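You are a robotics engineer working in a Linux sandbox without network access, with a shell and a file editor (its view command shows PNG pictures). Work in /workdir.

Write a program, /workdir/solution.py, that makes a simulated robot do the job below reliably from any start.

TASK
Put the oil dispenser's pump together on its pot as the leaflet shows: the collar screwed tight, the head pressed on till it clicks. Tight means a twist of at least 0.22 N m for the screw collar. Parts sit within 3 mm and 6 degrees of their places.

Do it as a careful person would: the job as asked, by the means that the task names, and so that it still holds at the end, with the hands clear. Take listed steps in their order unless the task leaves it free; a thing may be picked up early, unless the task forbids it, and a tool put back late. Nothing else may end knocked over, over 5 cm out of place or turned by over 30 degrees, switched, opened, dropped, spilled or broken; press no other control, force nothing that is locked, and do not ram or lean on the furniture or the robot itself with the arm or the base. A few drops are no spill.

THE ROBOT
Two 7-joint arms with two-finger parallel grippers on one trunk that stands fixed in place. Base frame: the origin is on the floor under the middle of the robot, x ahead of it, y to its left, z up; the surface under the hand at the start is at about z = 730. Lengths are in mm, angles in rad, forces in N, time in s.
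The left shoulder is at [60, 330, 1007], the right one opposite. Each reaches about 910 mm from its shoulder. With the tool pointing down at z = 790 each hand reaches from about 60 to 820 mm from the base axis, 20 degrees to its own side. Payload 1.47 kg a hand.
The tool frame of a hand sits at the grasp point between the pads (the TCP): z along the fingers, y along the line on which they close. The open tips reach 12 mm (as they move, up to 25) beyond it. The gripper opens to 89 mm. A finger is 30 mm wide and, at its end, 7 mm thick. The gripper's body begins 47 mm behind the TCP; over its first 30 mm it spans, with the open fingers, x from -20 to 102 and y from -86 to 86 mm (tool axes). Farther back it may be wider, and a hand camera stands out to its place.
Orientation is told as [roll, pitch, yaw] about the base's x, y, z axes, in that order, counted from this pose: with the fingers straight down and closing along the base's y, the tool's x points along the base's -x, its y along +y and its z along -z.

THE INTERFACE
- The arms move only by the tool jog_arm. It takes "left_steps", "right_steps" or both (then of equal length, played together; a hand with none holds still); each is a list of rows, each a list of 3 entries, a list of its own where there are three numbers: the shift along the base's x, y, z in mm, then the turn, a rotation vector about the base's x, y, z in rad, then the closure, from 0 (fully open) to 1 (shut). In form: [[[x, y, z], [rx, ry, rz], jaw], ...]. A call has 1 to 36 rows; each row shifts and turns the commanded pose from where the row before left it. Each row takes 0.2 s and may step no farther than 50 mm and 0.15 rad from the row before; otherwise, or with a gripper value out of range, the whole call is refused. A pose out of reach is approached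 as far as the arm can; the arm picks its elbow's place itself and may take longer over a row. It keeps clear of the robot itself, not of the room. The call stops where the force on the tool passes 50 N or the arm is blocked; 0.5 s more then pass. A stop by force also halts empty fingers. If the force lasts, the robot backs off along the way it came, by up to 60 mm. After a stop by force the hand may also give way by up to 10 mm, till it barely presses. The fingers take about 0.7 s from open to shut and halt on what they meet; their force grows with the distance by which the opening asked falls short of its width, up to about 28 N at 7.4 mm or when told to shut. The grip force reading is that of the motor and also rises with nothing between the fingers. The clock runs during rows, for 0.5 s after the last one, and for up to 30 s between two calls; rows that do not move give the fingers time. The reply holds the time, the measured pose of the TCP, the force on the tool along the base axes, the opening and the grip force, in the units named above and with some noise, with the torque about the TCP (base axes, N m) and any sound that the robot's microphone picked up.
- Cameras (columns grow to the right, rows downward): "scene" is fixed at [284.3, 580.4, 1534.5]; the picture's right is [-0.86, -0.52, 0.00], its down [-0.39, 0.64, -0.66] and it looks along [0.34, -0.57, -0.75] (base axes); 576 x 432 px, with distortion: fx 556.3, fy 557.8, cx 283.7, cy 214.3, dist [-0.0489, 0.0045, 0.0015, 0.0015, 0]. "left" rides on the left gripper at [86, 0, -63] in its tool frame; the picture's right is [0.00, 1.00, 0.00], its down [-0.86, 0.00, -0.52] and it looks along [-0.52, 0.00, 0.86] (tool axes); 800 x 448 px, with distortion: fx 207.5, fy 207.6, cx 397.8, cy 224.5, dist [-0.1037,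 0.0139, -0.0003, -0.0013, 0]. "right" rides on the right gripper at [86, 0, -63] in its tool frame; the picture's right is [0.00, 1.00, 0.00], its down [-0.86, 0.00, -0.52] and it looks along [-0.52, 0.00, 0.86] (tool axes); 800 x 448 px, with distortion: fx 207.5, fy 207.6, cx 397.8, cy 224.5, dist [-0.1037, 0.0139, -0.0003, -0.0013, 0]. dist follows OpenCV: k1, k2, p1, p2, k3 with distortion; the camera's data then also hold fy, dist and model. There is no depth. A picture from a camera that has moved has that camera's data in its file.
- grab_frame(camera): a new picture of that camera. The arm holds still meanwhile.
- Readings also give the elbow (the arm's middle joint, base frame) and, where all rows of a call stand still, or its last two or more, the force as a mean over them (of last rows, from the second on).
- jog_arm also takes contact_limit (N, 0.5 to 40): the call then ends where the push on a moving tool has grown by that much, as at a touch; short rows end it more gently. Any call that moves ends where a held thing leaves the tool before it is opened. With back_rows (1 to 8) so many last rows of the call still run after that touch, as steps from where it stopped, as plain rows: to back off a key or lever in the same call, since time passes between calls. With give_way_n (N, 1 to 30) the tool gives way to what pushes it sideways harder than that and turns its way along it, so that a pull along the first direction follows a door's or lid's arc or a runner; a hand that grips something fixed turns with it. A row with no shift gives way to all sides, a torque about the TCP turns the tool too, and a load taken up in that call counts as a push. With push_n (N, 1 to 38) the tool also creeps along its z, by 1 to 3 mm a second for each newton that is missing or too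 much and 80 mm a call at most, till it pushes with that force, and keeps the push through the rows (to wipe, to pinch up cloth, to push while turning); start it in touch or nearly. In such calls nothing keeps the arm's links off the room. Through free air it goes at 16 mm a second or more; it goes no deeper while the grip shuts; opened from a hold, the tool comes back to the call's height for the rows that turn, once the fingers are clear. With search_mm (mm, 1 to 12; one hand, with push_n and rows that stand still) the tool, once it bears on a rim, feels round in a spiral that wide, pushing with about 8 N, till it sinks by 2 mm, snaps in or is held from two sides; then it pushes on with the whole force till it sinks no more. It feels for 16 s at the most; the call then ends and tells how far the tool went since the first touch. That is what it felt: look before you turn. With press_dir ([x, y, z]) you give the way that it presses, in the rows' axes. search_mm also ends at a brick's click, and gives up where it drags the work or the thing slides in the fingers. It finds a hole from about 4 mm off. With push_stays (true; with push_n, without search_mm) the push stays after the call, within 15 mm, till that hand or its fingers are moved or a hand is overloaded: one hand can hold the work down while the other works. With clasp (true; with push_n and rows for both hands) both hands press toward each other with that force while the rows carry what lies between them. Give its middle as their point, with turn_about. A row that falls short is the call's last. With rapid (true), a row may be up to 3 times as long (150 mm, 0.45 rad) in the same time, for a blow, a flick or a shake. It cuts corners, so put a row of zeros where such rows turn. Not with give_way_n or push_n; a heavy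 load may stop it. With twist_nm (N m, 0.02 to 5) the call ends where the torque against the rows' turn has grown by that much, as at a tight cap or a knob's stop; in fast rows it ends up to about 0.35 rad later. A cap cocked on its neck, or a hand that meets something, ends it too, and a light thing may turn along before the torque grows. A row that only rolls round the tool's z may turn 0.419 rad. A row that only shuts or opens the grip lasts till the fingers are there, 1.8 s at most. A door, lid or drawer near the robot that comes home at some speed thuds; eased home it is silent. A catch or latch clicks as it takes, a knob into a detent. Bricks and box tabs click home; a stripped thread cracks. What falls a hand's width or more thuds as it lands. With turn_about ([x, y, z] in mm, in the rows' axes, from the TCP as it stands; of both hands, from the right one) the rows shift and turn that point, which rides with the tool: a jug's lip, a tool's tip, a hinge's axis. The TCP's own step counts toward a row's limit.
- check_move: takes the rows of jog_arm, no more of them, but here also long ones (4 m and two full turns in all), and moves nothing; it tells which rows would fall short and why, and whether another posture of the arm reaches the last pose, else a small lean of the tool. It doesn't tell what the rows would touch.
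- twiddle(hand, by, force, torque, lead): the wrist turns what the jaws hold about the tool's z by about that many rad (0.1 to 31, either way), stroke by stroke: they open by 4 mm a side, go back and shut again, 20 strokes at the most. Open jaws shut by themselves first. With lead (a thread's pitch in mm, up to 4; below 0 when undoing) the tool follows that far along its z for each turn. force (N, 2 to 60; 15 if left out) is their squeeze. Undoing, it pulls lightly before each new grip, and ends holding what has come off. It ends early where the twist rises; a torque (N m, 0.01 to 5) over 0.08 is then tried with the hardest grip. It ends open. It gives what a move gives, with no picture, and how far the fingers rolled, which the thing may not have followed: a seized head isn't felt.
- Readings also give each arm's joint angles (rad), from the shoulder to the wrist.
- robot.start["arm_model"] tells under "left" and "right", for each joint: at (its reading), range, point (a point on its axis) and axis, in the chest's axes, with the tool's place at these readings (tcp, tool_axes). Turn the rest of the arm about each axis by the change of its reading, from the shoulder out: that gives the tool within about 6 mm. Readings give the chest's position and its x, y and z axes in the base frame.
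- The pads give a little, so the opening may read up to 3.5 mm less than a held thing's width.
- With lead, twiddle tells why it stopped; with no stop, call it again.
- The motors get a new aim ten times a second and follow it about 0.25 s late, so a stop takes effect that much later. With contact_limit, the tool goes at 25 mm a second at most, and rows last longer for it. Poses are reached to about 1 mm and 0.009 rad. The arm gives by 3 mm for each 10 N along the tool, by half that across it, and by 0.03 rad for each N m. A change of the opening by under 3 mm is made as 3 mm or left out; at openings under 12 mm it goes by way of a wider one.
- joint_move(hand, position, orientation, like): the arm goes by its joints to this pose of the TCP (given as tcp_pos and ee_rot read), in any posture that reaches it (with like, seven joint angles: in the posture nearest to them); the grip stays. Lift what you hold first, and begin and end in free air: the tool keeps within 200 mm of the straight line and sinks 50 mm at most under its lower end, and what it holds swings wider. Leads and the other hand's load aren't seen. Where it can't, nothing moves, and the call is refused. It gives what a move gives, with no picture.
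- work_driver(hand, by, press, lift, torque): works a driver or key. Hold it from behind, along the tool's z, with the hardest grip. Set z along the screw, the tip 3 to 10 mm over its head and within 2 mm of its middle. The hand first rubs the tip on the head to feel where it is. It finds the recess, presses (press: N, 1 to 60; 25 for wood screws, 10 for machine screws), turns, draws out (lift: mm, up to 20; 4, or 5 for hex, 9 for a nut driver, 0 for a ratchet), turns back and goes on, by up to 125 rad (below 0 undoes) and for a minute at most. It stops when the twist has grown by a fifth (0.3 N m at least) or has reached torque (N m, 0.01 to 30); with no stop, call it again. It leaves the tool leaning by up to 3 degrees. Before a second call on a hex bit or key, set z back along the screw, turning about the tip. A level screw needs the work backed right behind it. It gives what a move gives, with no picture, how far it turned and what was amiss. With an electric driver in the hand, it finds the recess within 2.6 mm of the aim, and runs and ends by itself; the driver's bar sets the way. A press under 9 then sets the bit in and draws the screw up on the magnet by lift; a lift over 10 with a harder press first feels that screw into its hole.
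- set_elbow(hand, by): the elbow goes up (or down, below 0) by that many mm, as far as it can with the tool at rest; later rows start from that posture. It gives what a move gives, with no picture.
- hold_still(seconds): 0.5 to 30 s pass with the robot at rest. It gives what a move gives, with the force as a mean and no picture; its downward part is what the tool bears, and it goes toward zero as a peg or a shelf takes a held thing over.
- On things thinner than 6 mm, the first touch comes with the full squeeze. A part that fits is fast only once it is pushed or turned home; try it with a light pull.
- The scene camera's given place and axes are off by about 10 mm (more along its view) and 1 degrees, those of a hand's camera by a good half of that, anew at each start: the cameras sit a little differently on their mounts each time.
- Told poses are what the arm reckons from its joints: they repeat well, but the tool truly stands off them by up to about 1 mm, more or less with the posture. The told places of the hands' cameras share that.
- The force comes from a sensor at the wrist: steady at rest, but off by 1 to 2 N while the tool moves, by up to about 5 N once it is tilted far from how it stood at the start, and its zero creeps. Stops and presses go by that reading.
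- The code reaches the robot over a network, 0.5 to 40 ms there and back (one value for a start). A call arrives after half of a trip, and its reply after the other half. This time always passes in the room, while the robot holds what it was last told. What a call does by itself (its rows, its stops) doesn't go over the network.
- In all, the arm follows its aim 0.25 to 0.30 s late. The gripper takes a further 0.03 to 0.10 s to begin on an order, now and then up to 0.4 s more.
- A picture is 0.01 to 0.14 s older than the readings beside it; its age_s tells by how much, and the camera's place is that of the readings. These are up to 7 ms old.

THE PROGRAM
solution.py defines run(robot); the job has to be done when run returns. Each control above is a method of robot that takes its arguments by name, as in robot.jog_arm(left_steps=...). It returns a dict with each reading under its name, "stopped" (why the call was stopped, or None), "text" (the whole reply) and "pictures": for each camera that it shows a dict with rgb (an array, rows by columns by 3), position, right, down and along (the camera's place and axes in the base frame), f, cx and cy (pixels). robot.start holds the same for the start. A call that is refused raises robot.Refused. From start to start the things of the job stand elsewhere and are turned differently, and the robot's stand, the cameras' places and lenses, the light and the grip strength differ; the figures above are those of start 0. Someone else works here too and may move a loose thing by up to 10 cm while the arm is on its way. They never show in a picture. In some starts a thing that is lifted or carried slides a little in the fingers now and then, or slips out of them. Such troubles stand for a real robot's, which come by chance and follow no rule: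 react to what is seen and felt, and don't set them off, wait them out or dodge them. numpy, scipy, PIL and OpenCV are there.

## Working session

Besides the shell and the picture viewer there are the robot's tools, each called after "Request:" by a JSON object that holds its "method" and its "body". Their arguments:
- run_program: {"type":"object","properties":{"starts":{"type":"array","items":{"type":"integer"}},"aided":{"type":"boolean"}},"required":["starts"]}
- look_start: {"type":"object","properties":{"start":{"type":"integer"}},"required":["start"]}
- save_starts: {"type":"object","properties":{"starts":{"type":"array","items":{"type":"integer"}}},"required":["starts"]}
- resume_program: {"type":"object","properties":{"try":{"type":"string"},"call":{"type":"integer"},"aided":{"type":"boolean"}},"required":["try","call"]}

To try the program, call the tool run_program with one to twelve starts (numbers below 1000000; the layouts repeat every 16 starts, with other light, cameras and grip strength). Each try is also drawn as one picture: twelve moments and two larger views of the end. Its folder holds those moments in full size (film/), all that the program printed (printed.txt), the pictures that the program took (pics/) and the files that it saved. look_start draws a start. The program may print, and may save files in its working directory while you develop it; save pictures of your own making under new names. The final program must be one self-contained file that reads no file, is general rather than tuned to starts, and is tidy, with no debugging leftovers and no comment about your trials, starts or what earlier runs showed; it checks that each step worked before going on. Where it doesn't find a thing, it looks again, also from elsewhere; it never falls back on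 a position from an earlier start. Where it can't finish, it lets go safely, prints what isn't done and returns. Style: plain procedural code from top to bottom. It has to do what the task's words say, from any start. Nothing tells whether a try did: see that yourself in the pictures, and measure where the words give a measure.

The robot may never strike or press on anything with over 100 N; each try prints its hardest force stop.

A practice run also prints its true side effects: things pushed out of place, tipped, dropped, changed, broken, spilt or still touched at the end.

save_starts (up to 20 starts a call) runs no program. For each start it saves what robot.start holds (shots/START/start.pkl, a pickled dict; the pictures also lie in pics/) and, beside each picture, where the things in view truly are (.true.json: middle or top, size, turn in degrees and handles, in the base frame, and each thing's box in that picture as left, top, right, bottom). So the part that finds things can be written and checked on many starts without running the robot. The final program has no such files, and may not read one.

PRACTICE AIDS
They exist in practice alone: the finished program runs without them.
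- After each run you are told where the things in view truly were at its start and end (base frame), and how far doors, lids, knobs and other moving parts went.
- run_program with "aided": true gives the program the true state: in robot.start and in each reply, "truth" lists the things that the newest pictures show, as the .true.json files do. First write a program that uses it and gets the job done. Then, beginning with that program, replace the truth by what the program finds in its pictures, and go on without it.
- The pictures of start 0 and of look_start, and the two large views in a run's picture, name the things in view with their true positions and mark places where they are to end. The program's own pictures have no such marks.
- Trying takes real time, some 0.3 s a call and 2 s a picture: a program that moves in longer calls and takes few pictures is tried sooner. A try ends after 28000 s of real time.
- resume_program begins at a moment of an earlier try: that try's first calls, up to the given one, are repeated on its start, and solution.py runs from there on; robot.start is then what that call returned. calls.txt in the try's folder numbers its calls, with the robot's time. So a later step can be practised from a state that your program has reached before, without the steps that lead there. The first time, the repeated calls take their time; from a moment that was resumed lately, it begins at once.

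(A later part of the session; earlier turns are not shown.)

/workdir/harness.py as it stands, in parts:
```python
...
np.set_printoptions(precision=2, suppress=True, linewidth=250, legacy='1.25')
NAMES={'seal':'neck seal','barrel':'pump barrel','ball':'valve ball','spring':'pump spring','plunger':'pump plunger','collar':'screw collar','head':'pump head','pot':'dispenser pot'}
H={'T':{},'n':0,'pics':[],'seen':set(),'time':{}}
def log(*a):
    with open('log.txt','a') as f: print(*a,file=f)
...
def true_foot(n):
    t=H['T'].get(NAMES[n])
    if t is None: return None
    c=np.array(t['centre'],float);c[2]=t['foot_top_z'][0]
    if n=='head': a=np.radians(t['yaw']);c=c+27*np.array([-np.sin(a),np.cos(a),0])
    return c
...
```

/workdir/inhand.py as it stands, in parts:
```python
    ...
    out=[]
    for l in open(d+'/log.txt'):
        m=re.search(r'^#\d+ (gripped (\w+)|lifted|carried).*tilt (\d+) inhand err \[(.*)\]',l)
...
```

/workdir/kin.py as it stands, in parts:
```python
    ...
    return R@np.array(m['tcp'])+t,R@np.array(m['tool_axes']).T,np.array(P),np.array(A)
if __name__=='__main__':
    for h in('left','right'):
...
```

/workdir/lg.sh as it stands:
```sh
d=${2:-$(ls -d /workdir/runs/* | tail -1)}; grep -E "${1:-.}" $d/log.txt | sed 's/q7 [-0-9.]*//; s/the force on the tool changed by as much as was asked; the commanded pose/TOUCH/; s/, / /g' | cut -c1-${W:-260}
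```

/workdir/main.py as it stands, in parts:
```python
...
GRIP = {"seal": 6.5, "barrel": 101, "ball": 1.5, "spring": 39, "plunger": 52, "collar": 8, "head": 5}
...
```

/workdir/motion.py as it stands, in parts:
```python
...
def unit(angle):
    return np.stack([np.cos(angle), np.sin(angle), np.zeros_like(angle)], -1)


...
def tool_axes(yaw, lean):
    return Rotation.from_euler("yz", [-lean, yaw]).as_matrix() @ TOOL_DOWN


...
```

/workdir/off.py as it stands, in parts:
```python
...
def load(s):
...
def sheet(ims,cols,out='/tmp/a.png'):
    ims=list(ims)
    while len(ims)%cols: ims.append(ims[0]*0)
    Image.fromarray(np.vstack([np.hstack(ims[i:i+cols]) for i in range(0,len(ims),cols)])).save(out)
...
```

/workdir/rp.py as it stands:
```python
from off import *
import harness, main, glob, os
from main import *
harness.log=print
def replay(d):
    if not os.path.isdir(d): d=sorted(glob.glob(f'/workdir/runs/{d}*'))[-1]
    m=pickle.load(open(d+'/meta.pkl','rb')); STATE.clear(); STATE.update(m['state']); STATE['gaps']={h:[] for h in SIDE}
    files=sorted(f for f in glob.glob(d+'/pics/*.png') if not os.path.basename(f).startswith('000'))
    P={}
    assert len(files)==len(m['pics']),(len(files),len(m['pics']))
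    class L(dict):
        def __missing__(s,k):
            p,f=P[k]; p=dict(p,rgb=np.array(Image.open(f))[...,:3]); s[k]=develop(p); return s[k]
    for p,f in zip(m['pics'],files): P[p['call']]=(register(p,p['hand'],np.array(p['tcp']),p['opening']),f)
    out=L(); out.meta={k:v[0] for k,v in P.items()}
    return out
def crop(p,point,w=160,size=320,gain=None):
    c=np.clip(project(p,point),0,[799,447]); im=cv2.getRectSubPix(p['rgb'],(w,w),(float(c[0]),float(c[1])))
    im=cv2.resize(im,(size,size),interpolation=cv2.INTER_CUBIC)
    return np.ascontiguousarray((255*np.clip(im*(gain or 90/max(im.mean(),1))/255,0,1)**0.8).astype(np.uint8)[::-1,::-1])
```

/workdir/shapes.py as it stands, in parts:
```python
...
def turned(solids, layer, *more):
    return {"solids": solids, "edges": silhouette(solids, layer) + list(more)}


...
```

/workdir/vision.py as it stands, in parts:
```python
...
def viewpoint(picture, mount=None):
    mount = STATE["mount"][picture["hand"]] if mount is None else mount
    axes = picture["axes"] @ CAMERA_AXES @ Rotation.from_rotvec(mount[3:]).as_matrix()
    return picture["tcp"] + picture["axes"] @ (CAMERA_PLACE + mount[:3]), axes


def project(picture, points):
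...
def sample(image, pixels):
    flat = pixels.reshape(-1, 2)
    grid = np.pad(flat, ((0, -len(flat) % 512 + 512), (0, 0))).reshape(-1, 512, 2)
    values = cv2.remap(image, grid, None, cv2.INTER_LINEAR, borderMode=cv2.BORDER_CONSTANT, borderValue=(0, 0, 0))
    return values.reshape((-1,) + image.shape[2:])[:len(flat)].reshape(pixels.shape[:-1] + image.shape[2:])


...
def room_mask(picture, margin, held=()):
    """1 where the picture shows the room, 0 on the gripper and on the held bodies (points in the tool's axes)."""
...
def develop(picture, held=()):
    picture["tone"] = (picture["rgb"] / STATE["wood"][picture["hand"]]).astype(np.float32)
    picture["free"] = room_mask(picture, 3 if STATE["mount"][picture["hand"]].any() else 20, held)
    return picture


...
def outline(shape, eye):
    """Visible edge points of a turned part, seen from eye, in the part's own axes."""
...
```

View /tmp/a.png

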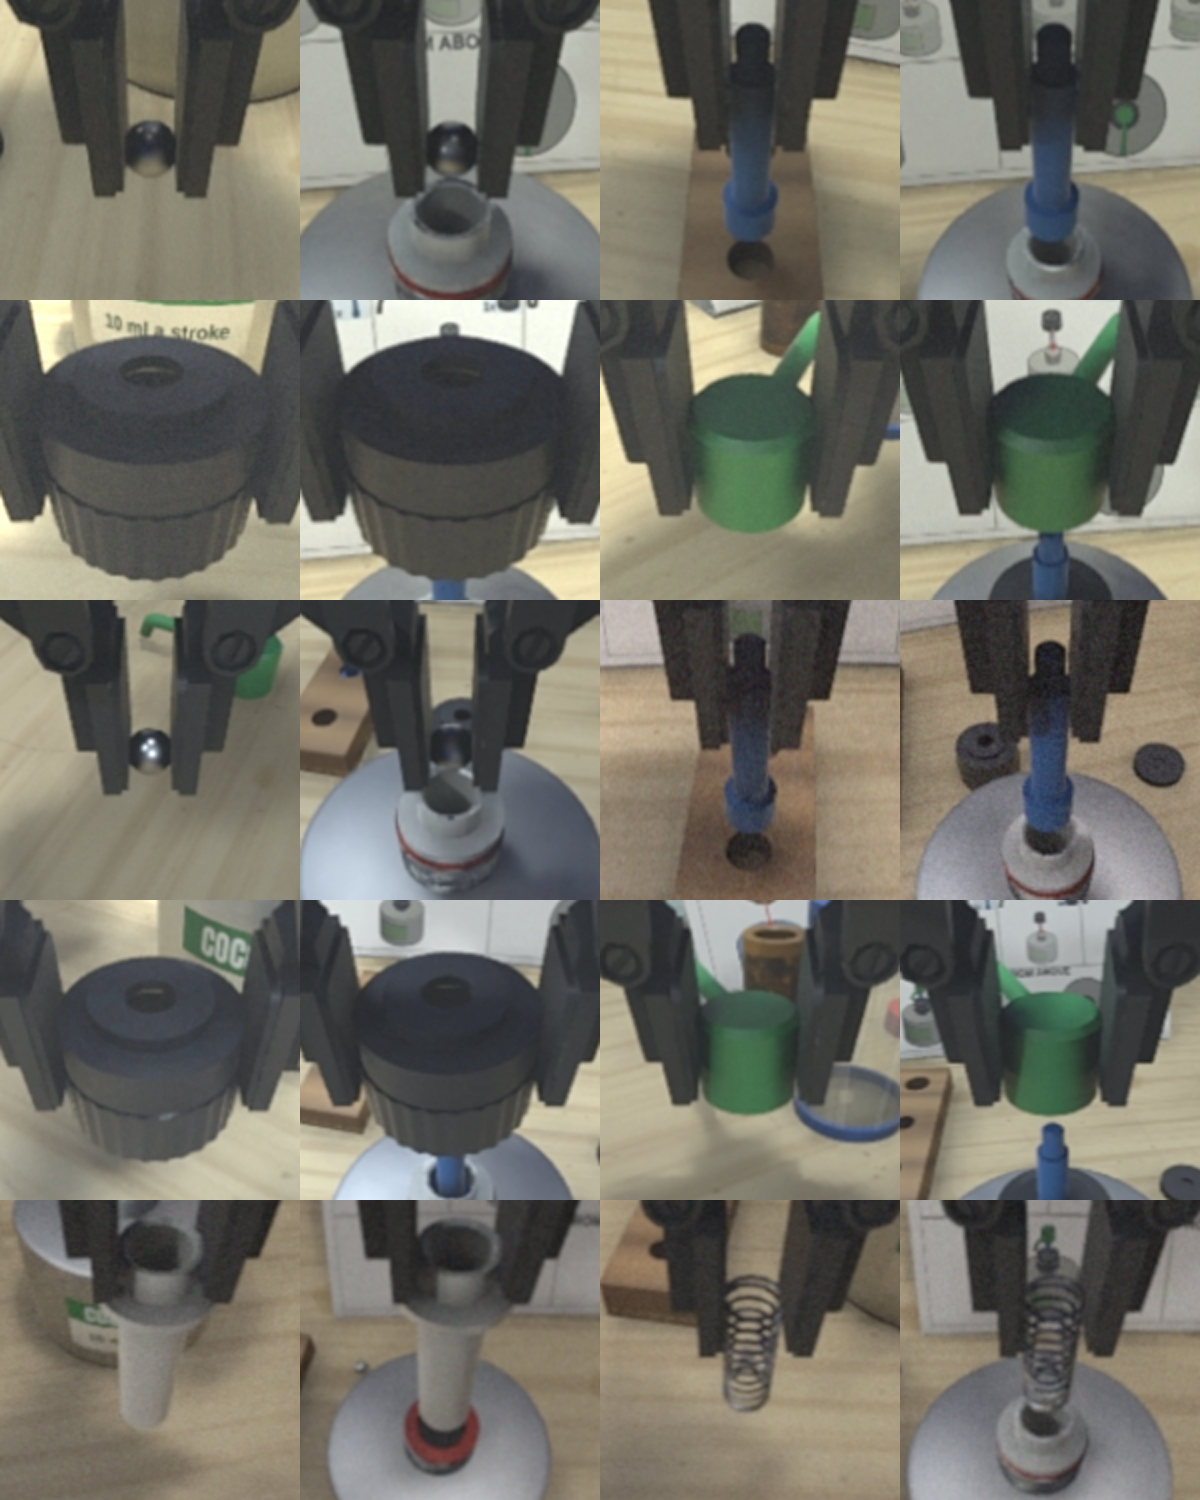

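```bash
cd /workdir && cat > /tmp/v1.py <<'E'
from rp import *
ims=[]
for run,name in (('023_start47','head'),('023_start51','collar'),('023_start39','barrel'),('023_start43','spring')):
    P=replay(run)
    calls=sorted(P.meta)
    cs=[c for c in calls if P.meta[c]['held'] is not None and P.meta[c]['loose'][0]==name]
    for c in cs[:5]:
        p=P[c]
        im=p['rgb'][120:300,330:470]
        im=cv2.resize(im,(210,270),interpolation=cv2.INTER_CUBIC)
        ims.append((255*np.clip(im*(90/max(im.mean(),1))/255,0,1)**0.8).astype(np.uint8))
sheet(ims,5)
E
python /tmp/v1.py
```

```text
(no output)
```

View /tmp/a.png

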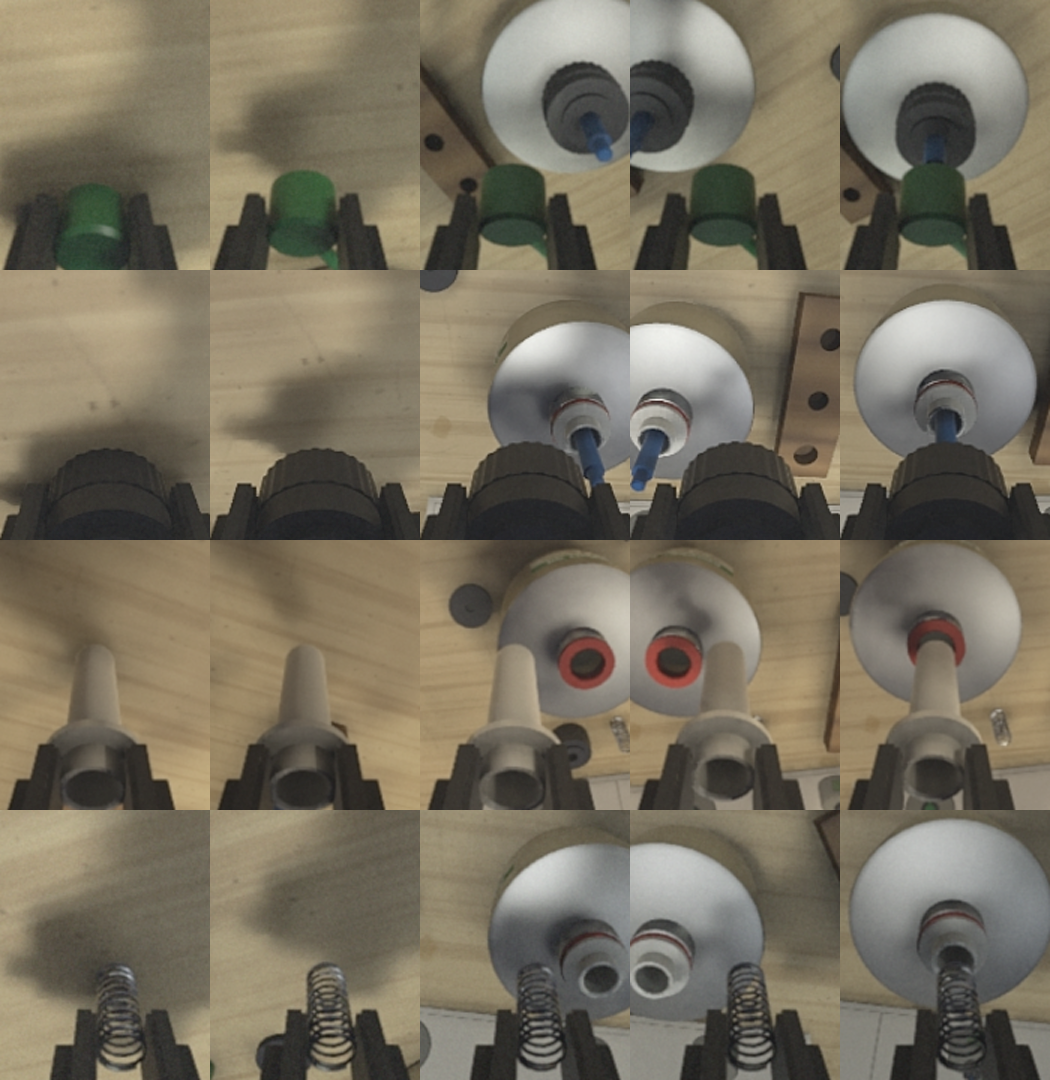

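```bash
cd /workdir && cat > /tmp/collect.py <<'E'
from rp import *
out=[]
for run in sorted(glob.glob('/workdir/runs/02[13]_*')):
    if not os.path.exists(run+'/meta.pkl'): continue
    P=replay(run); calls=sorted(P.meta)
    groups={}
    for c in calls:
        m=P.meta[c]
        if m['held'] is not None: groups.setdefault((m['loose'][0],tuple(m['held'])),[]).append(c)
    for (name,held),cs in groups.items():
        ps=[]
        for c in cs[:5]:
            p=P[c]; ps.append({k:v for k,v in p.items() if k not in('tone','free')})
        out.append(dict(run=run[-11:],name=name,pics=ps,mount=STATE['mount'][ps[0]['hand']].copy(),wood=STATE['wood'][ps[0]['hand']].copy()))
    P.clear()
pickle.dump(out,open('/tmp/held.pkl','wb')); print(len(out))
print(out[0]['pics'][0].keys()); print(out[0]['pics'][0]['T']['pump head'])
E
python /tmp/collect.py; ls -la /tmp/held.pkl
```

```text
90
dict_keys(['position', 'right', 'down', 'along', 'f', 'cx', 'cy', 'fy', 'dist', 'model', 'age_s', 'call', 'hand', 'tcp', 'opening', 'T', 'held', 'upright', 'loose', 'axes', 'rgb'])
{'name': 'pump head', 'centre': [565.0, -379.0, 743.0], 'size': [30.0, 84.0, 26.0], 'yaw': 34.0, 'tilt': 0, 'foot_top_z': [730.0, 756.0]}
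-rw-r--r-- 1 agent agent 447475418 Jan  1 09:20 /tmp/held.pkl
```

```bash
cd /workdir && cat > /tmp/fh.py <<'E'
from rp import *
import time
def drawn(solids,*rings): return turned(solids,"grey",*[("ring",r,z,"grey") for r,z in rings])
HELD={
 "seal": drawn([(20.8,8,12),(14.8,0,8)],(12.7,12)),
 "barrel": drawn([(20,96,99),(12.2,0,111)],(9.9,111)),
 "spring": drawn([(9,0,50)]),
 "plunger": drawn([(9.5,0,14),(6,14,63),(4,63,75)],(9.5,14)),
 "collar": drawn([(26,0,20),(24.5,20,32),(16,32,36)],(6.5,36)),
 "head": drawn([(15,0,24.5),(14,24.5,26)]),
}
MIX=np.array([[.33,.33,.33],[1.5,-1.5,0],[-1,0,1]]).T
EPS=0.03
def edge_field(p):
    light=(np.log(cv2.GaussianBlur(p['tone'],(0,0),0.9)+0.15)@MIX).astype(np.float32)
    dy,dx=np.gradient(light,axis=(0,1))
    power=cv2.dilate((dx*dx+dy*dy).sum(2),np.ones((5,5)))+EPS**2
    return np.dstack([(dx*dx-dy*dy).sum(2),2*(dx*dy).sum(2)])*(room_mask(p,1)/power)[...,None]
def scores(view,field,name,feet,slant):
    turn=tool_axes(0,slant).T; mid=feet.mean(0)
    local,normal,_=outline(HELD[name],(viewpoint(view)[0]-mid)@turn)
    pts=local@turn.T
    way=project(view,mid+pts+normal@turn.T)-project(view,mid+pts)
    along=project(view,mid+pts+np.cross(normal@turn.T,mid+pts-viewpoint(view)[0])/100)-project(view,mid+pts)
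    ang=2*np.arctan2(along[:,1],along[:,0])+np.pi
    v=sample(field,project(view,feet[:,None]+pts))
    w=np.where(np.abs(local[:,1]/np.hypot(local[:,0],local[:,1]))>0.9,0.5,1)
    return ((v[...,0]*np.cos(ang)+v[...,1]*np.sin(ang))*w).sum(1)/w.sum()
def fit_held(pics,name,held,slant,prior=0.002):
    field=np.mean([edge_field(p) for p in pics],0).astype(np.float32)
    view=dict(pics[-1],tcp=np.zeros(3),axes=np.eye(3))
    arm=GRIP[name]+6
    pivot=held+arm*tool_axes(0,slant)[2]
    best=np.zeros(3)
    s0=scores(view,field,name,held[None],slant)[0]
    for step,n in ((np.array([1,1,np.clip(1.2/arm,.02,.06)]),(9,14,None)),(np.array([.33,.33,np.clip(.4/arm,.006,.02)]),(4,4,4))):
        nt=n[2] or int(.45/step[2])
        x,z=[a.ravel() for a in np.meshgrid(best[0]+step[0]*np.arange(-n[0],n[0]+1),best[1]+step[1]*np.arange(-n[1],n[1]+1))]
        res=[]
        for t in best[2]+step[2]*np.arange(-nt,nt+1):
            feet=pivot+np.stack([x,0*x,z],1)-arm*tool_axes(0,slant+t)[2]
            sc=scores(view,field,name,feet,slant+t); sp=sc-prior*(2*np.abs(x)+.5*np.abs(z)+40*abs(t))
            k=np.argmax(sp); res.append((sp[k],x[k],z[k],t,sc[k],feet[k]))
        r=max(res,key=lambda r:r[0]); best=np.array(r[1:4])
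    return r[5],slant+r[3],r[4],s0
def prep(e):
    h=e['pics'][0]['hand']; STATE['mount']={h:e['mount']}; STATE['wood']={h:e['wood']}
    return [develop(dict(p)) for p in e['pics']]
if __name__=='__main__':
    E=pickle.load(open('/tmp/held.pkl','rb'))
    for name in sys.argv[1:]:
        print(name)
        for e in E:
            if e['name']!=name or len(e['pics'])<4: continue
            ps=prep(e); held=ps[0]['held']; u=ps[0]['upright']; slant=np.arctan2(-u[0],-u[2])
            out=''
            for sel in (ps[1:2],ps[2:]):
                f,s,sc,s0=fit_held(sel,name,held,slant)
                out+=' | dx %5.1f dz %5.1f t %5.1f sc %.2f (%.2f)'%((f-held)[0],(f-held)[2],np.degrees(s-slant),sc,s0)
            err=np.mean([(true_foot(p['T'],name)-p['tcp'])@p['axes']-held for p in ps[2:]],0)
            print(e['run'][-2:],out,'| true %5.1f %5.1f t%d'%(err[0],err[2],ps[-1]['T'][NAMES[name]]['tilt']))
E
cd /workdir; time python /tmp/fh.py seal barrel spring plunger collar head
```

```text
seal
33  | dx  -3.2 dz   2.7 t  -2.3 sc 0.51 (0.42) | dx  -3.2 dz   2.7 t  -2.3 sc 0.52 (0.43) | true   0.5   0.4 t0
34  | dx  -5.4 dz   5.4 t  -3.4 sc 0.54 (0.41) | dx  -4.4 dz   4.7 t  -3.4 sc 0.54 (0.40) | true  -0.3   0.3 t0
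35  | dx  -0.7 dz  -4.7 t   0.0 sc 0.46 (0.03) | dx  -0.6 dz  -4.7 t  -1.1 sc 0.48 (0.04) | true   0.4  -5.3 t0
36  | dx  -2.9 dz   3.0 t  -1.1 sc 0.55 (0.46) | dx  -4.7 dz   4.7 t  -3.4 sc 0.57 (0.47) | true  -0.5  -0.1 t0
37  | dx  -1.9 dz   2.0 t  -1.1 sc 0.53 (0.47) | dx  -1.6 dz   1.7 t  -1.1 sc 0.53 (0.48) | true   0.3   0.4 t0
38  | dx  -4.4 dz   4.6 t  -3.4 sc 0.56 (0.47) | dx  -3.4 dz   3.6 t  -3.4 sc 0.58 (0.50) | true  -0.6  -0.2 t0
39  | dx  -3.3 dz   2.7 t  -1.1 sc 0.52 (0.40) | dx  -4.1 dz   3.3 t  -3.4 sc 0.53 (0.44) | true  -1.0  -0.2 t0
40  | dx  -7.1 dz   6.5 t  -3.4 sc 0.53 (0.36) | dx  -7.0 dz   6.5 t  -4.6 sc 0.52 (0.36) | true  -0.6  -0.3 t1
41  | dx  -1.0 dz   1.0 t   0.0 sc 0.52 (0.47) | dx  -1.8 dz   2.0 t  -2.3 sc 0.53 (0.47) | true  -0.2   0.0 t0
42  | dx  -2.6 dz   2.0 t  -1.1 sc 0.49 (0.37) | dx  -3.8 dz   3.3 t  -3.4 sc 0.49 (0.41) | true  -0.3   0.0 t0
43  | dx  -1.9 dz   2.0 t  -1.1 sc 0.53 (0.46) | dx  -3.2 dz   3.0 t  -2.3 sc 0.52 (0.43) | true   0.2   0.1 t0
44  | dx   0.0 dz   1.0 t   0.0 sc 0.51 (0.32) | dx  -0.6 dz   1.7 t  -1.1 sc 0.50 (0.27) | true   1.4   0.8 t0
45  | dx  -2.2 dz   2.0 t  -1.1 sc 0.52 (0.45) | dx  -2.6 dz   2.3 t  -1.1 sc 0.53 (0.45) | true  -0.6   0.6 t0
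47  | dx  -8.0 dz   7.5 t  -4.6 sc 0.47 (0.30) | dx  -8.0 dz   7.5 t  -4.6 sc 0.52 (0.36) | true  -0.5  -0.2 t0
51  | dx  -1.7 dz   1.7 t   0.0 sc 0.52 (0.41) | dx  -1.9 dz   2.0 t  -1.1 sc 0.50 (0.42) | true   0.4  -0.2 t0
53  | dx  -1.9 dz   2.3 t  -1.1 sc 0.49 (0.44) | dx  -1.6 dz   2.3 t  -1.1 sc 0.51 (0.43) | true   0.5   0.1 t0
54  | dx  -1.3 dz   1.3 t   0.0 sc 0.46 (0.43) | dx  -3.1 dz   3.6 t  -3.4 sc 0.51 (0.43) | true  -0.0  -0.2 t0
barrel
33  | dx  -2.8 dz   1.2 t  -1.5 sc 0.41 (0.27) | dx  -1.8 dz   0.5 t  -1.1 sc 0.34 (0.24) | true  -0.4   0.3 t0
34  | dx  -3.5 dz   2.7 t  -0.8 sc 0.35 (0.27) | dx   4.7 dz   3.1 t   3.8 sc 0.32 (0.25) | true  -1.6   0.3 t1
35  | dx  -1.8 dz   0.7 t  -0.8 sc 0.31 (0.25) | dx  -2.8 dz   0.6 t  -1.5 sc 0.33 (0.25) | true  -0.6   0.2 t0
36  | dx  -2.7 dz   0.3 t  -1.6 sc 0.32 (0.21) | dx  -2.5 dz   0.3 t  -1.5 sc 0.35 (0.26) | true  -0.0  -0.3 t0
39  | dx  -2.1 dz   0.6 t  -1.1 sc 0.38 (0.30) | dx  -2.1 dz   5.6 t  -1.5 sc 0.29 (0.19) | true   0.0   4.3 t0
40  | dx  -3.1 dz   0.6 t  -1.5 sc 0.35 (0.28) | dx  -2.5 dz   0.6 t  -1.1 sc 0.32 (0.26) | true  -0.1  -0.3 t0
41  | dx  -3.4 dz   1.9 t  -1.5 sc 0.40 (0.27) | dx  -2.5 dz   1.5 t  -1.1 sc 0.33 (0.21) | true   0.5   0.5 t1
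42  | dx  -2.1 dz  -0.0 t  -1.1 sc 0.32 (0.27) | dx  -2.8 dz   0.3 t  -1.5 sc 0.36 (0.29) | true  -0.3   0.2 t0
43  | dx  -1.5 dz  -0.0 t  -1.1 sc 0.27 (0.20) | dx  -1.8 dz   0.3 t  -1.1 sc 0.32 (0.27) | true  -0.2  -0.4 t0
44  | dx  -2.1 dz   0.6 t  -1.1 sc 0.34 (0.25) | dx  -2.1 dz   1.0 t  -1.1 sc 0.30 (0.22) | true   0.4   0.5 t0
45  | dx  -3.3 dz   0.6 t  -1.9 sc 0.30 (0.22) | dx  -3.1 dz   0.7 t  -1.5 sc 0.33 (0.27) | true   0.5   0.3 t1
47  | dx  -4.5 dz   2.3 t  -1.5 sc 0.35 (0.25) | dx  -3.1 dz   2.0 t  -1.1 sc 0.33 (0.25) | true   0.0   0.1 t1
51  | dx  -2.8 dz   1.0 t  -1.5 sc 0.34 (0.25) | dx  -2.5 dz   2.0 t  -0.8 sc 0.31 (0.21) | true  -0.1   1.0 t1
53  | dx  -2.8 dz   0.9 t  -1.5 sc 0.37 (0.29) | dx  -2.1 dz   0.8 t  -1.1 sc 0.38 (0.29) | true  -0.0   0.4 t0
54  | dx  -3.1 dz   1.5 t  -1.1 sc 0.37 (0.31) | dx  -2.8 dz   1.2 t  -1.1 sc 0.37 (0.31) | true  -0.8  -0.1 t0
spring
33  | dx -13.0 dz   6.4 t -13.8 sc 0.39 (0.13) | dx  -6.7 dz   6.0 t  -2.5 sc 0.38 (0.16) | true  -1.1   0.3 t1
34  | dx  -0.4 dz   0.3 t  -0.5 sc 0.27 (0.26) | dx   0.7 dz  14.6 t   2.5 sc 0.29 (0.24) | true  -1.3  -0.1 t1
36  | dx  -3.9 dz   3.3 t  -2.0 sc 0.37 (0.15) | dx  -5.8 dz   6.2 t  -3.6 sc 0.36 (0.15) | true  -0.8   0.4 t1
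39  | dx  -4.2 dz   3.0 t  -1.5 sc 0.32 (0.20) | dx  -2.5 dz   1.3 t  -1.5 sc 0.29 (0.24) | true  -0.7  -0.3 t1
40  | dx  -2.7 dz   1.8 t  -2.5 sc 0.35 (0.20) | dx  -2.7 dz   1.8 t  -2.5 sc 0.36 (0.20) | true  -0.2  -0.4 t0
41  | dx  -6.4 dz   8.2 t  -8.1 sc 0.29 (0.17) | dx  -5.6 dz   6.5 t  -4.6 sc 0.38 (0.13) | true  -0.3   0.3 t1
43  | dx  -3.3 dz   4.8 t  -5.1 sc 0.43 (0.29) | dx  -1.8 dz   2.7 t  -1.0 sc 0.37 (0.24) | true   1.3  -1.0 t1
45  | dx  -1.9 dz   2.0 t  -1.5 sc 0.33 (0.23) | dx  -2.3 dz   2.0 t  -2.0 sc 0.37 (0.23) | true   0.5  -0.2 t1
47  | dx  -5.5 dz   6.6 t  -3.6 sc 0.41 (0.23) | dx  -2.7 dz   2.0 t  -2.5 sc 0.32 (0.22) | true   0.4   0.2 t0
51  | dx  -2.9 dz   2.3 t  -2.0 sc 0.33 (0.21) | dx  -3.0 dz   4.0 t   0.0 sc 0.37 (0.24) | true   0.8   0.1 t0
53  | dx  -3.5 dz   1.3 t  -6.6 sc 0.31 (0.22) | dx  -7.4 dz   0.8 t  -8.7 sc 0.30 (0.17) | true  -0.7  -0.0 t1
54  | dx  -4.6 dz   3.5 t  -4.6 sc 0.42 (0.26) | dx  -3.5 dz   2.6 t  -1.0 sc 0.37 (0.23) | true  -0.6  -0.6 t1
plunger
33  | dx  -4.1 dz   4.3 t   1.2 sc 0.47 (0.25) | dx  -3.9 dz   3.7 t   0.4 sc 0.48 (0.24) | true  -0.4   0.1 t0
34  | dx  -5.2 dz   4.0 t  -1.2 sc 0.41 (0.18) | dx  -5.2 dz   4.0 t  -1.2 sc 0.41 (0.19) | true  -2.0   0.3 t0
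36  | dx  -6.1 dz   7.6 t   1.6 sc 0.49 (0.21) | dx  -5.7 dz   9.0 t  -0.0 sc 0.48 (0.25) | true  -0.4   4.4 t0
40  | dx  -3.9 dz   4.0 t   0.4 sc 0.40 (0.27) | dx  -4.9 dz   5.0 t   0.4 sc 0.41 (0.23) | true  -0.0  -0.2 t1
41  | dx  -1.3 dz  -0.0 t  -2.0 sc 0.42 (0.31) | dx  -2.7 dz   1.0 t  -2.0 sc 0.40 (0.25) | true  -0.3   0.2 t0
45  | dx  -4.0 dz   2.0 t   0.0 sc 0.37 (0.21) | dx  -4.5 dz   2.3 t  -0.8 sc 0.42 (0.23) | true  -1.0  -0.2 t0
47  | dx  -2.9 dz   2.0 t  -1.6 sc 0.41 (0.28) | dx  -2.9 dz   2.0 t  -1.6 sc 0.39 (0.24) | true   0.1  -0.1 t0
51  | dx  -4.3 dz   4.3 t   0.0 sc 0.48 (0.32) | dx  -4.3 dz   4.3 t   0.0 sc 0.46 (0.28) | true   0.3   0.2 t0
53  | dx  -5.4 dz   5.5 t   1.6 sc 0.49 (0.25) | dx  -5.3 dz   5.8 t   2.0 sc 0.48 (0.22) | true  -0.4   0.4 t1
54  | dx  -4.5 dz   4.7 t   0.8 sc 0.46 (0.29) | dx  -4.7 dz   4.0 t  -0.0 sc 0.44 (0.24) | true  -0.8  -0.3 t1
collar
33  | dx  -1.0 dz   0.3 t   0.0 sc 0.49 (0.40) | dx  -1.3 dz   0.7 t   0.0 sc 0.47 (0.40) | true  -0.1   0.8 t0
34  | dx  -0.4 dz  -0.0 t   1.1 sc 0.43 (0.34) | dx  -1.0 dz   0.3 t   0.0 sc 0.44 (0.35) | true  -0.3  -0.1 t0
36  | dx  -1.3 dz   0.7 t   0.0 sc 0.52 (0.40) | dx  -1.3 dz   0.7 t   0.0 sc 0.48 (0.38) | true  -0.1   0.6 t0
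40  | dx  -1.3 dz   0.7 t   0.0 sc 0.41 (0.33) | dx  -1.3 dz   0.7 t   0.0 sc 0.46 (0.35) | true  -0.5   0.6 t0
41  | dx  -1.0 dz   0.7 t   0.0 sc 0.47 (0.44) | dx  -0.7 dz   0.7 t   0.0 sc 0.42 (0.40) | true   0.2   0.3 t0
45  | dx  -1.0 dz   0.0 t   0.0 sc 0.47 (0.26) | dx  -1.1 dz  -0.0 t   1.1 sc 0.46 (0.24) | true  -0.3   0.5 t0
47  | dx  -0.7 dz   0.3 t   1.1 sc 0.39 (0.32) | dx  -0.7 dz   0.3 t   1.1 sc 0.43 (0.34) | true   0.5   0.0 t0
51  | dx  -1.0 dz   0.3 t   0.0 sc 0.50 (0.39) | dx  -1.3 dz   5.3 t   0.0 sc 0.47 (0.07) | true  -0.1   5.5 t1
53  | dx  -0.7 dz   0.3 t   0.0 sc 0.48 (0.44) | dx  -1.0 dz   0.7 t   0.0 sc 0.48 (0.42) | true   0.8   0.3 t0
54  | dx  -1.0 dz   0.3 t   0.0 sc 0.41 (0.32) | dx  -1.3 dz   0.3 t   0.0 sc 0.45 (0.32) | true  -0.2  -0.8 t0
head
33  | dx  -4.1 dz   2.3 t  -5.7 sc 0.44 (0.17) | dx  -4.1 dz   2.3 t  -5.7 sc 0.41 (0.17) | true  -1.3   0.7 t0
34  | dx  -4.3 dz   3.6 t  -3.4 sc 0.47 (0.19) | dx  -4.3 dz   3.6 t  -3.4 sc 0.48 (0.18) | true  -1.1   1.0 t0
36  | dx  -3.1 dz   3.0 t   1.1 sc 0.46 (0.21) | dx  -3.1 dz   3.0 t   1.1 sc 0.45 (0.20) | true  -1.3   0.6 t0
40  | dx  -3.2 dz   2.0 t  -1.1 sc 0.44 (0.30) | dx  -4.0 dz   2.3 t  -3.4 sc 0.44 (0.24) | true  -2.2   0.0 t0
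41  | dx  -2.8 dz   1.6 t  -5.7 sc 0.44 (0.30) | dx  -2.8 dz   1.6 t  -5.7 sc 0.42 (0.26) | true   0.1  -0.1 t0
45  | dx  -3.7 dz   2.0 t  -3.4 sc 0.46 (0.24) | dx  -2.5 dz   1.3 t   1.1 sc 0.32 (0.13) | true  -0.8  -0.2 t0
47  | dx  -4.0 dz  15.0 t   3.4 sc 0.54 (0.03) | dx  -2.4 dz  14.9 t -16.0 sc 0.39 (0.04) | true   0.2  36.1 t18
53  | dx  -4.5 dz   3.3 t  -4.6 sc 0.45 (0.24) | dx  -4.2 dz   3.0 t  -4.6 sc 0.41 (0.26) | true  -1.4   0.5 t0
54  | dx  -4.0 dz   3.0 t  -3.4 sc 0.46 (0.28) | dx  -3.9 dz   2.6 t  -4.6 sc 0.44 (0.26) | true  -1.7  -0.2 t0
real	0m34.405s
user	0m33.791s
sys	0m0.787s
```

```bash
cd /workdir && cat > /tmp/fh2.py <<'E'
import sys; sys.path.insert(0,'/tmp')
from fh import *
HELD['spring']={"solids":[],"edges":[("ring",8.5,z,"grey") for z in np.linspace(0.5,49.5,9)]}
def in_tool(p): return dict(p,tcp=np.zeros(3),axes=np.eye(3))
def learn(p,name,held,slant):
    view,turn=in_tool(p),tool_axes(0,slant).T
    local,normal,_=outline(HELD[name],(viewpoint(view)[0]-held)@turn)
    tries=local[:,None]+np.linspace(-1.5,1.5,13)[:,None]*normal[:,None]
    px=project(view,held+tries@turn.T); way=px[:,-1]-px[:,0]
    ang=2*np.arctan2(way[:,1],way[:,0]); d=unit(ang)[:,:2]
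    resp=(sample(edge_field(p).astype(np.float32),px)*d[:,None]).sum(2)
    strong=resp.max(1)>0.4
    pts=tries[np.arange(len(tries)),np.where(strong,resp.argmax(1),6)]
    w=np.where(strong,1,0.3)
    return pts,d*w[:,None]/w.sum()
def track(pics,name,held,slant,model,prior=0.002):
    field=np.mean([edge_field(p) for p in pics],0).astype(np.float32); view=in_tool(pics[-1])
    pts,d=model; arm=GRIP[name]+6
    pivot=held+arm*tool_axes(0,slant)[2]
    x,z=[a.ravel() for a in np.meshgrid(np.arange(-8,8.1,1),np.arange(-10,16.1,1))]
    res=[]
    for t in np.arange(-int(arm*.45),int(arm*.45)+1)/arm:
        turn=tool_axes(0,slant+t)
        feet=pivot+np.stack([x,0*x,z],1)-arm*turn[2]
        sc=(sample(field,project(view,feet[:,None]+pts@turn))*d).sum((1,2))
        if t==0: s0=sc[(x==0)&(z==0)][0]
        sp=sc-prior*(2*np.abs(x)+.5*np.abs(z)+40*abs(t)); k=np.argmax(sp); res.append((sp[k],x[k],z[k],t,sc[k],feet[k]))
    r=max(res,key=lambda r:r[0])
    return r[5],slant+r[3],r[4],s0
if __name__=='__main__':
    E=pickle.load(open('/tmp/held.pkl','rb'))
    for name in sys.argv[1:]:
        print(name)
        for e in E:
            if e['name']!=name or len(e['pics'])<4: continue
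            ps=prep(e); held=ps[0]['held']; u=ps[0]['upright']; slant=np.arctan2(-u[0],-u[2])
            out=''; model=learn(ps[0],name,held,slant)
            for sel in (ps[1:2],ps[-2:-1],ps[-1:]):
                f,s,sc,s0=track(sel,name,held,slant,model)
                out+=' |%3.0f%3.0f%4.0f %.2f %.2f'%((f-held)[0],(f-held)[2],np.degrees(s-slant),sc,s0)
            err=np.mean([(true_foot(p['T'],name)-p['tcp'])@p['axes']-held for p in ps[-1:]],0)
            print(e['run'][-2:],out,'| true %.0f %.0f t%d'%(err[0],err[2],ps[-1]['T'][NAMES[name]]['tilt']))
E
cd /workdir; time python /tmp/fh2.py seal barrel spring plunger collar head
```

```text
seal
33  |  0  0   0 0.66 0.66 |  0  0   0 0.65 0.65 |  0  0   0 0.61 0.61 | true 1 0 t0
34  |  0  0   0 0.60 0.60 | -1  1   0 0.58 0.57 |  0  0   0 0.54 0.54 | true -0 1 t0
35  |  0 -6   0 0.58 0.08 |  1 -7   0 0.55 0.09 |  1 -7   0 0.54 0.08 | true 0 -5 t0
36  |  0  0   0 0.71 0.71 |  0  0   0 0.67 0.67 |  0  0   0 0.66 0.66 | true -1 -0 t0
37  |  0  0   0 0.64 0.64 |  1  0   0 0.53 0.51 |  0  0   0 0.54 0.54 | true -0 0 t0
38  |  0  0   0 0.65 0.65 |  0  0   0 0.55 0.55 |  0  0   0 0.51 0.51 | true -1 -0 t0
39  |  0  0   0 0.56 0.56 | -1  1   0 0.50 0.49 |  0  0   0 0.54 0.54 | true -1 -0 t0
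40  | -1  1   0 0.53 0.52 |  0 -0   0 0.52 0.52 |  0 -0   0 0.57 0.57 | true -0 -0 t1
41  |  0  0   0 0.62 0.62 |  0  0   0 0.60 0.60 |  0  0   0 0.59 0.59 | true -0 0 t0
42  |  0  0   0 0.56 0.56 |  0  0   0 0.57 0.57 |  0  0   0 0.58 0.58 | true -0 0 t0
43  | -1  1   0 0.54 0.53 |  0  0   0 0.51 0.51 |  0  0   0 0.53 0.53 | true -0 0 t0
44  |  0  0   0 0.57 0.57 |  0  0   0 0.55 0.55 |  0  0   0 0.57 0.57 | true 2 1 t0
45  | -1  1   0 0.58 0.55 | -2  2   0 0.58 0.52 | -1  1   0 0.58 0.57 | true -0 0 t0
47  | -1  1   0 0.47 0.46 | -1  1   0 0.45 0.43 | -5  5  -5 0.48 0.43 | true -1 -0 t0
51  | -1  1   0 0.49 0.47 | -1  1   0 0.46 0.44 |  0  0   0 0.54 0.54 | true 1 -0 t0
53  |  0  0   0 0.55 0.55 | -1  1   0 0.53 0.52 | -3  3  -5 0.55 0.53 | true 0 -0 t0
54  |  0  0   0 0.56 0.56 | -1  1   0 0.57 0.55 |  0  0   0 0.56 0.56 | true 0 0 t0
barrel
33  |  0  0   0 0.49 0.49 |  0  0   0 0.42 0.42 |  0  0   0 0.41 0.41 | true -0 0 t0
34  | -1 -0  -1 0.50 0.49 | -1 -0  -1 0.46 0.45 |  0  0   0 0.48 0.48 | true -2 0 t1
35  |  0  0   0 0.40 0.40 | -1 -0  -1 0.45 0.44 |  0  0   0 0.43 0.43 | true -1 0 t0
36  | -1 -0  -1 0.40 0.38 | -1 -0  -1 0.44 0.43 |  0  0   0 0.41 0.41 | true -0 -0 t0
39  |  0  0   0 0.51 0.51 | -1  6  -1 0.40 0.17 |  0  6   0 0.40 0.14 | true 0 6 t0
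40  | -3 -0  -2 0.52 0.50 | -2 -0  -1 0.51 0.48 | -1 -0  -1 0.40 0.39 | true -0 0 t0
41  |  0  0   0 0.50 0.50 | -1  0  -1 0.41 0.41 |  0  0   0 0.41 0.41 | true 1 0 t1
42  |  0  0   0 0.50 0.50 | -1 -0  -1 0.45 0.44 |  0  0   0 0.46 0.46 | true 0 0 t0
43  |  0  0   0 0.40 0.40 | -1  1   0 0.50 0.48 |  0  0   0 0.45 0.45 | true -0 -1 t0
44  | -0  0   0 0.48 0.48 | -1 -0  -1 0.44 0.42 | -0  0   0 0.45 0.45 | true 1 0 t0
45  |  0  0   0 0.49 0.49 | -2  1  -1 0.53 0.49 |  0  0   0 0.44 0.44 | true 1 0 t1
47  | -1 -0  -1 0.49 0.48 | -1 -0  -1 0.47 0.47 |  0  0   0 0.46 0.46 | true 1 0 t1
51  |  0  0   0 0.55 0.55 |  0  0   0 0.50 0.50 |  0  0   0 0.43 0.43 | true -0 1 t1
53  | -1  0  -1 0.50 0.48 | -2  0  -1 0.48 0.43 | -2  0  -1 0.48 0.45 | true 0 1 t0
54  |  0  0   0 0.48 0.48 |  0  0   0 0.46 0.46 |  0  0   0 0.45 0.45 | true -0 -0 t0
spring
33  | -7  1  -8 0.23 0.15 | -1 -0  -1 0.22 0.19 | -3  5  -4 0.23 0.18 | true -1 1 t1
34  |  0  0   0 0.39 0.39 |  0  0   0 0.39 0.39 |  0  0   0 0.35 0.35 | true -1 -1 t1
36  |  0  0   0 0.38 0.38 |  0  0   0 0.37 0.37 |  0  0   0 0.28 0.28 | true -1 0 t1
39  |  0  0   0 0.31 0.31 | -2 -0  -3 0.19 0.16 | -5  7  -4 0.21 0.18 | true -1 -0 t1
40  |  0  0   0 0.38 0.38 | -1  0  -1 0.25 0.23 | -1  0  -1 0.23 0.21 | true -0 -0 t0
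41  |  0  0   0 0.26 0.26 | -0 -0   1 0.24 0.20 |  2 -1   3 0.19 0.17 | true 0 0 t1
43  |  0  0   0 0.34 0.34 |  0  0   0 0.33 0.33 |  0  0   0 0.27 0.27 | true 2 -1 t1
45  |  0  0   0 0.26 0.26 |  0  0   0 0.29 0.29 |  0  0   0 0.26 0.26 | true 1 -1 t1
47  |  0  0   0 0.38 0.38 |  0  0   0 0.35 0.35 |  0  0   0 0.30 0.30 | true -0 0 t0
51  |  0  0   0 0.44 0.44 |  0  0   0 0.33 0.33 |  0  0   0 0.32 0.32 | true 1 0 t0
53  |  0  0   0 0.29 0.29 |  1 -2   1 0.27 0.24 | -4 -0  -5 0.23 0.19 | true -0 1 t1
54  |  0  0   0 0.35 0.35 | -1 -0  -1 0.28 0.27 | -1 -0  -1 0.28 0.26 | true -1 -1 t1
plunger
33  |  0  0   0 0.62 0.62 |  0  0   0 0.59 0.59 |  0  0   0 0.61 0.61 | true -0 0 t0
34  | -1 -0  -1 0.57 0.54 | -1 -0  -1 0.58 0.55 |  0  0   0 0.53 0.53 | true -2 1 t0
36  | -1  1  -2 0.57 0.45 | -1  4  -1 0.54 0.34 | -1  4  -1 0.52 0.38 | true -1 4 t0
40  |  0  0   0 0.46 0.46 |  0  0   0 0.45 0.45 |  0  0   0 0.46 0.46 | true 0 -0 t1
41  |  0  0   0 0.49 0.49 | -1  1   0 0.45 0.44 | -0  1   1 0.43 0.42 | true -1 0 t0
45  | -2  2   1 0.38 0.35 | -5  4   0 0.41 0.34 | -5  4   0 0.41 0.34 | true -1 -0 t0
47  | -1  1   0 0.52 0.51 | -2  2   0 0.49 0.46 | -1  1   0 0.46 0.44 | true 0 -0 t0
51  |  0  0   0 0.53 0.53 | -0  1   1 0.53 0.52 | -0  1   1 0.51 0.50 | true 0 -0 t0
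53  | -2 -1  -3 0.54 0.51 | -3  1  -1 0.52 0.46 | -2  0  -2 0.49 0.46 | true -0 -0 t1
54  | -1 -0  -1 0.50 0.50 | -1 -0  -1 0.48 0.47 | -1 -0  -1 0.51 0.50 | true -1 -0 t1
collar
33  |  0  0   0 0.58 0.58 |  0  0   0 0.54 0.54 |  0  0   0 0.56 0.56 | true -0 1 t0
34  |  0  0   0 0.56 0.56 |  0  0   0 0.58 0.58 |  0  0   0 0.56 0.56 | true 0 -0 t0
36  |  0  0   0 0.56 0.56 |  0  0   0 0.49 0.49 |  0  0   0 0.53 0.53 | true 0 1 t0
40  |  0  0   0 0.47 0.47 |  0  0   0 0.52 0.52 |  0  0   0 0.49 0.49 | true -1 1 t0
41  |  0 -0   0 0.54 0.54 |  0 -0   0 0.50 0.50 |  0 -0   0 0.50 0.50 | true 1 1 t0
45  | -0  0   0 0.54 0.54 | -0  0   0 0.49 0.49 | -0  0   0 0.51 0.51 | true 0 0 t0
47  |  0  0   0 0.47 0.47 |  0  0   0 0.52 0.52 |  0  0   0 0.50 0.50 | true 1 -0 t0
51  |  0  0   0 0.57 0.57 | -1  5   0 0.44 0.05 |  0  5   0 0.46 0.03 | true 1 6 t1
53  |  0 -0   0 0.47 0.47 | -1  1   0 0.45 0.44 |  0 -0   0 0.46 0.46 | true 1 1 t0
54  |  0  0   0 0.47 0.47 |  0  0   0 0.49 0.49 |  0  0   0 0.48 0.48 | true -0 -1 t0
head
33  |  0  0   0 0.59 0.59 |  0  0   0 0.58 0.58 |  0  0   0 0.52 0.52 | true -2 0 t0
34  | -0  0   0 0.56 0.56 | -0  0   0 0.59 0.59 | -0  0   0 0.58 0.58 | true -1 1 t0
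36  | -1  1   0 0.51 0.50 | -1  1   0 0.50 0.49 |  0 -0   0 0.53 0.53 | true -2 1 t0
40  | -1  1   0 0.50 0.49 | -1  1   0 0.51 0.47 | -1  1   0 0.48 0.43 | true -3 -0 t0
41  |  0  0   0 0.54 0.54 |  0  0   0 0.50 0.50 |  0  0   0 0.48 0.48 | true 0 0 t0
45  |  0  0   0 0.52 0.52 | -1  0  -5 0.33 0.32 |  0  0   0 0.27 0.27 | true -1 -0 t0
47  | -0 11   5 0.58 0.03 |  2 16  10 0.55 0.04 |  2 16  10 0.46 0.03 | true 0 36 t18
53  | -1  1   0 0.50 0.49 | -1  1   0 0.48 0.47 |  0  0   0 0.43 0.43 | true -1 0 t0
54  | -1  1   0 0.54 0.53 | -1  1   0 0.55 0.54 |  0  0   0 0.49 0.49 | true -2 -0 t0
real	0m43.614s
user	0m43.375s
sys	0m1.097s
```

```bash
cd /workdir && cat > /tmp/v2.py <<'E'
from rp import *
import re
rows=[[],[]]
for run in sorted(glob.glob('/workdir/runs/023_*')):
    if not os.path.exists(run+'/meta.pkl'): continue
    P=replay(run)
    got={}
    for l in open(run+'/log.txt'):
        m=re.match(r'#(\d+) peer (\w+)',l)
        if m: got[m.group(2)]=int(m.group(1))
    if len(got)==2:
        for k,n in enumerate(('ball','spring')):
            p=P[got[n]]; pot=true_foot(p['T'],'pot')
            rows[k].append(crop(p,pot+128*UP,w=64,size=150,gain=110/p['rgb'].mean()))
n=len(rows[0]); sheet(rows[0]+rows[1],n)
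E
python /tmp/v2.py
```

```text
(no output)
```

View /tmp/a.png

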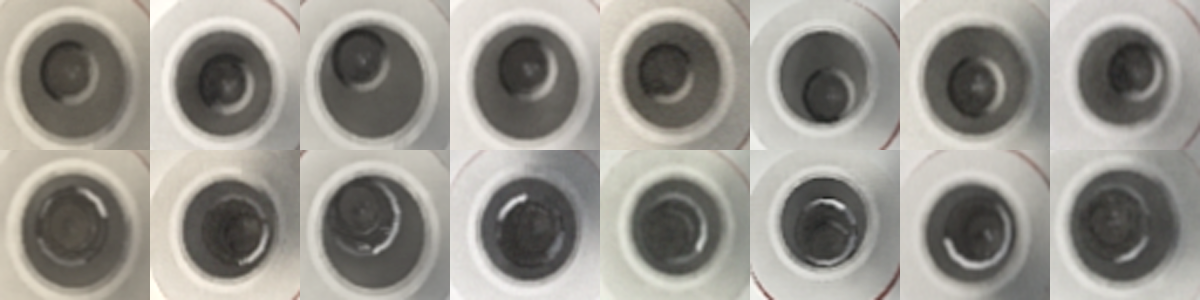

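```bash
cd /workdir && W=200 ./lg.sh "LOST|left the tool|MOVED|find plunger" runs/023_start39; W=200 ./lg.sh "." runs/023_start53 | tail -16; ls runs/023_start39/film | tail -3; python - <<'E'
from PIL import Image
import glob
f=sorted(glob.glob('/workdir/runs/023_start39/film/*'))
print(f[-1],Image.open(f[-1]).size)
im=Image.open('/workdir/runs/023_start39/film.png'); print(im.size)
w,h=im.size
im.crop((0,int(h*0.58),w,h)).save('/tmp/a.png')
E
```

```text
#35   MOVED dispenser pot [554.0 -95.0 784.0] -> [520.0 -134.0 784.0] tilt 0
#121 find plunger (([613.  50. 736.] 0.86) ([ 658. -136.  736.] 0.16))
#302   jog_arm t=416 ['stopped in row 8 (right hand): the held thing left the tool; the commanded pose is now the measured one']
#303   MOVED pump plunger [613.0 51.0 824.0] -> [578.0 -13.0 744.0] tilt 106
#302 LOST plunger | r F[0.3 0.2 0.3] T[-0.04  0.02 -0.01] op0.0 | TRUE [578. -13. 724.] yaw 41 tilt 106
#335 find plunger (([ 355. -253.  736.] 0.22) ([ 724. -460.  736.] 0.12))
#368 find plunger (([ 355. -253.  736.] 0.22) ([790.  29. 736.] 0.11))
#401 find plunger (([ 352. -250.  736.] 0.21) ([787.  29. 736.] 0.11))
#434 find plunger (([ 352. -250.  736.] 0.21) ([ 724. -460.  736.] 0.11))
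#495 press head depth 160.6 | r F[-5.1 -3.2 30.7] T[ 0.    0.28 -0.01] op29.4
#496 press head depth 154.0 | r F[-1.3 -1.7 24.8] T[ 0.08  0.25 -0.01] op29.4
#497 press head depth 153.9 | r F[-1.6 -2.4 27.7] T[0.05 0.26 0.  ] op29.4
#498 press head depth 153.9 | r F[-3.  -2.6 30.2] T[0.06 0.32 0.  ] op29.4
#499 press head depth 153.7 | r F[-3.3 -3.4 31.3] T[0.03 0.3  0.  ] op29.4
#500 press head depth 152.0 | r F[-4.  -2.9 31.9] T[ 0.03  0.24 -0.01] op29.4
#501 press head depth 151.5 | r F[-3.9 -3.5 31.9] T[ 0.    0.23 -0.01] op29.4
#502 press head depth 149.6 | r F[-2.3 -3.  31.6] T[ 0.07  0.18 -0.01] op29.4
#503   jog_arm t=792 ['heard: snap']
#503 press head depth 145.7 | r F[-1.7 -2.5 28.7] T[ 0.06  0.2  -0.01] op29.4
#503 put head True depth 145.7 | r F[-1.7 -2.5 28.7] T[ 0.06  0.2  -0.01] op29.4 | TRUE [639.   -18.53 921.  ] yaw -89 tilt 0 inhand err [ -5.57  -0.94 -45.31]
#523 pot [640.35 -19.04 729.97] (0.77 0.66 0.66 0.60 0.72 0.73) | TRUE [640. -19. 730.] yaw -89 tilt 0
#523 inspect head [  0.48  -0.11 159.46] [0.02 0.01 1.  ] support 0.47 | TRUE [639.85 -18.18 889.  ] yaw -84 tilt 3
#523 label -89.00 | TRUE [640. -19. 730.] yaw -89 tilt 0
#523 spout -85.26 | TRUE [639.85 -18.18 889.  ] yaw -84 tilt 3
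END calls 528 pics 124 real 1930 sim 831.7 {'jog_arm': 1362 'set_elbow': 47 'grab_frame': 136 'twiddle': 343} cpu 34
09_378s.png
10_469s.png
11_577s.png
/workdir/runs/023_start39/film/11_577s.png (640, 400)
(1280, 1000)
```

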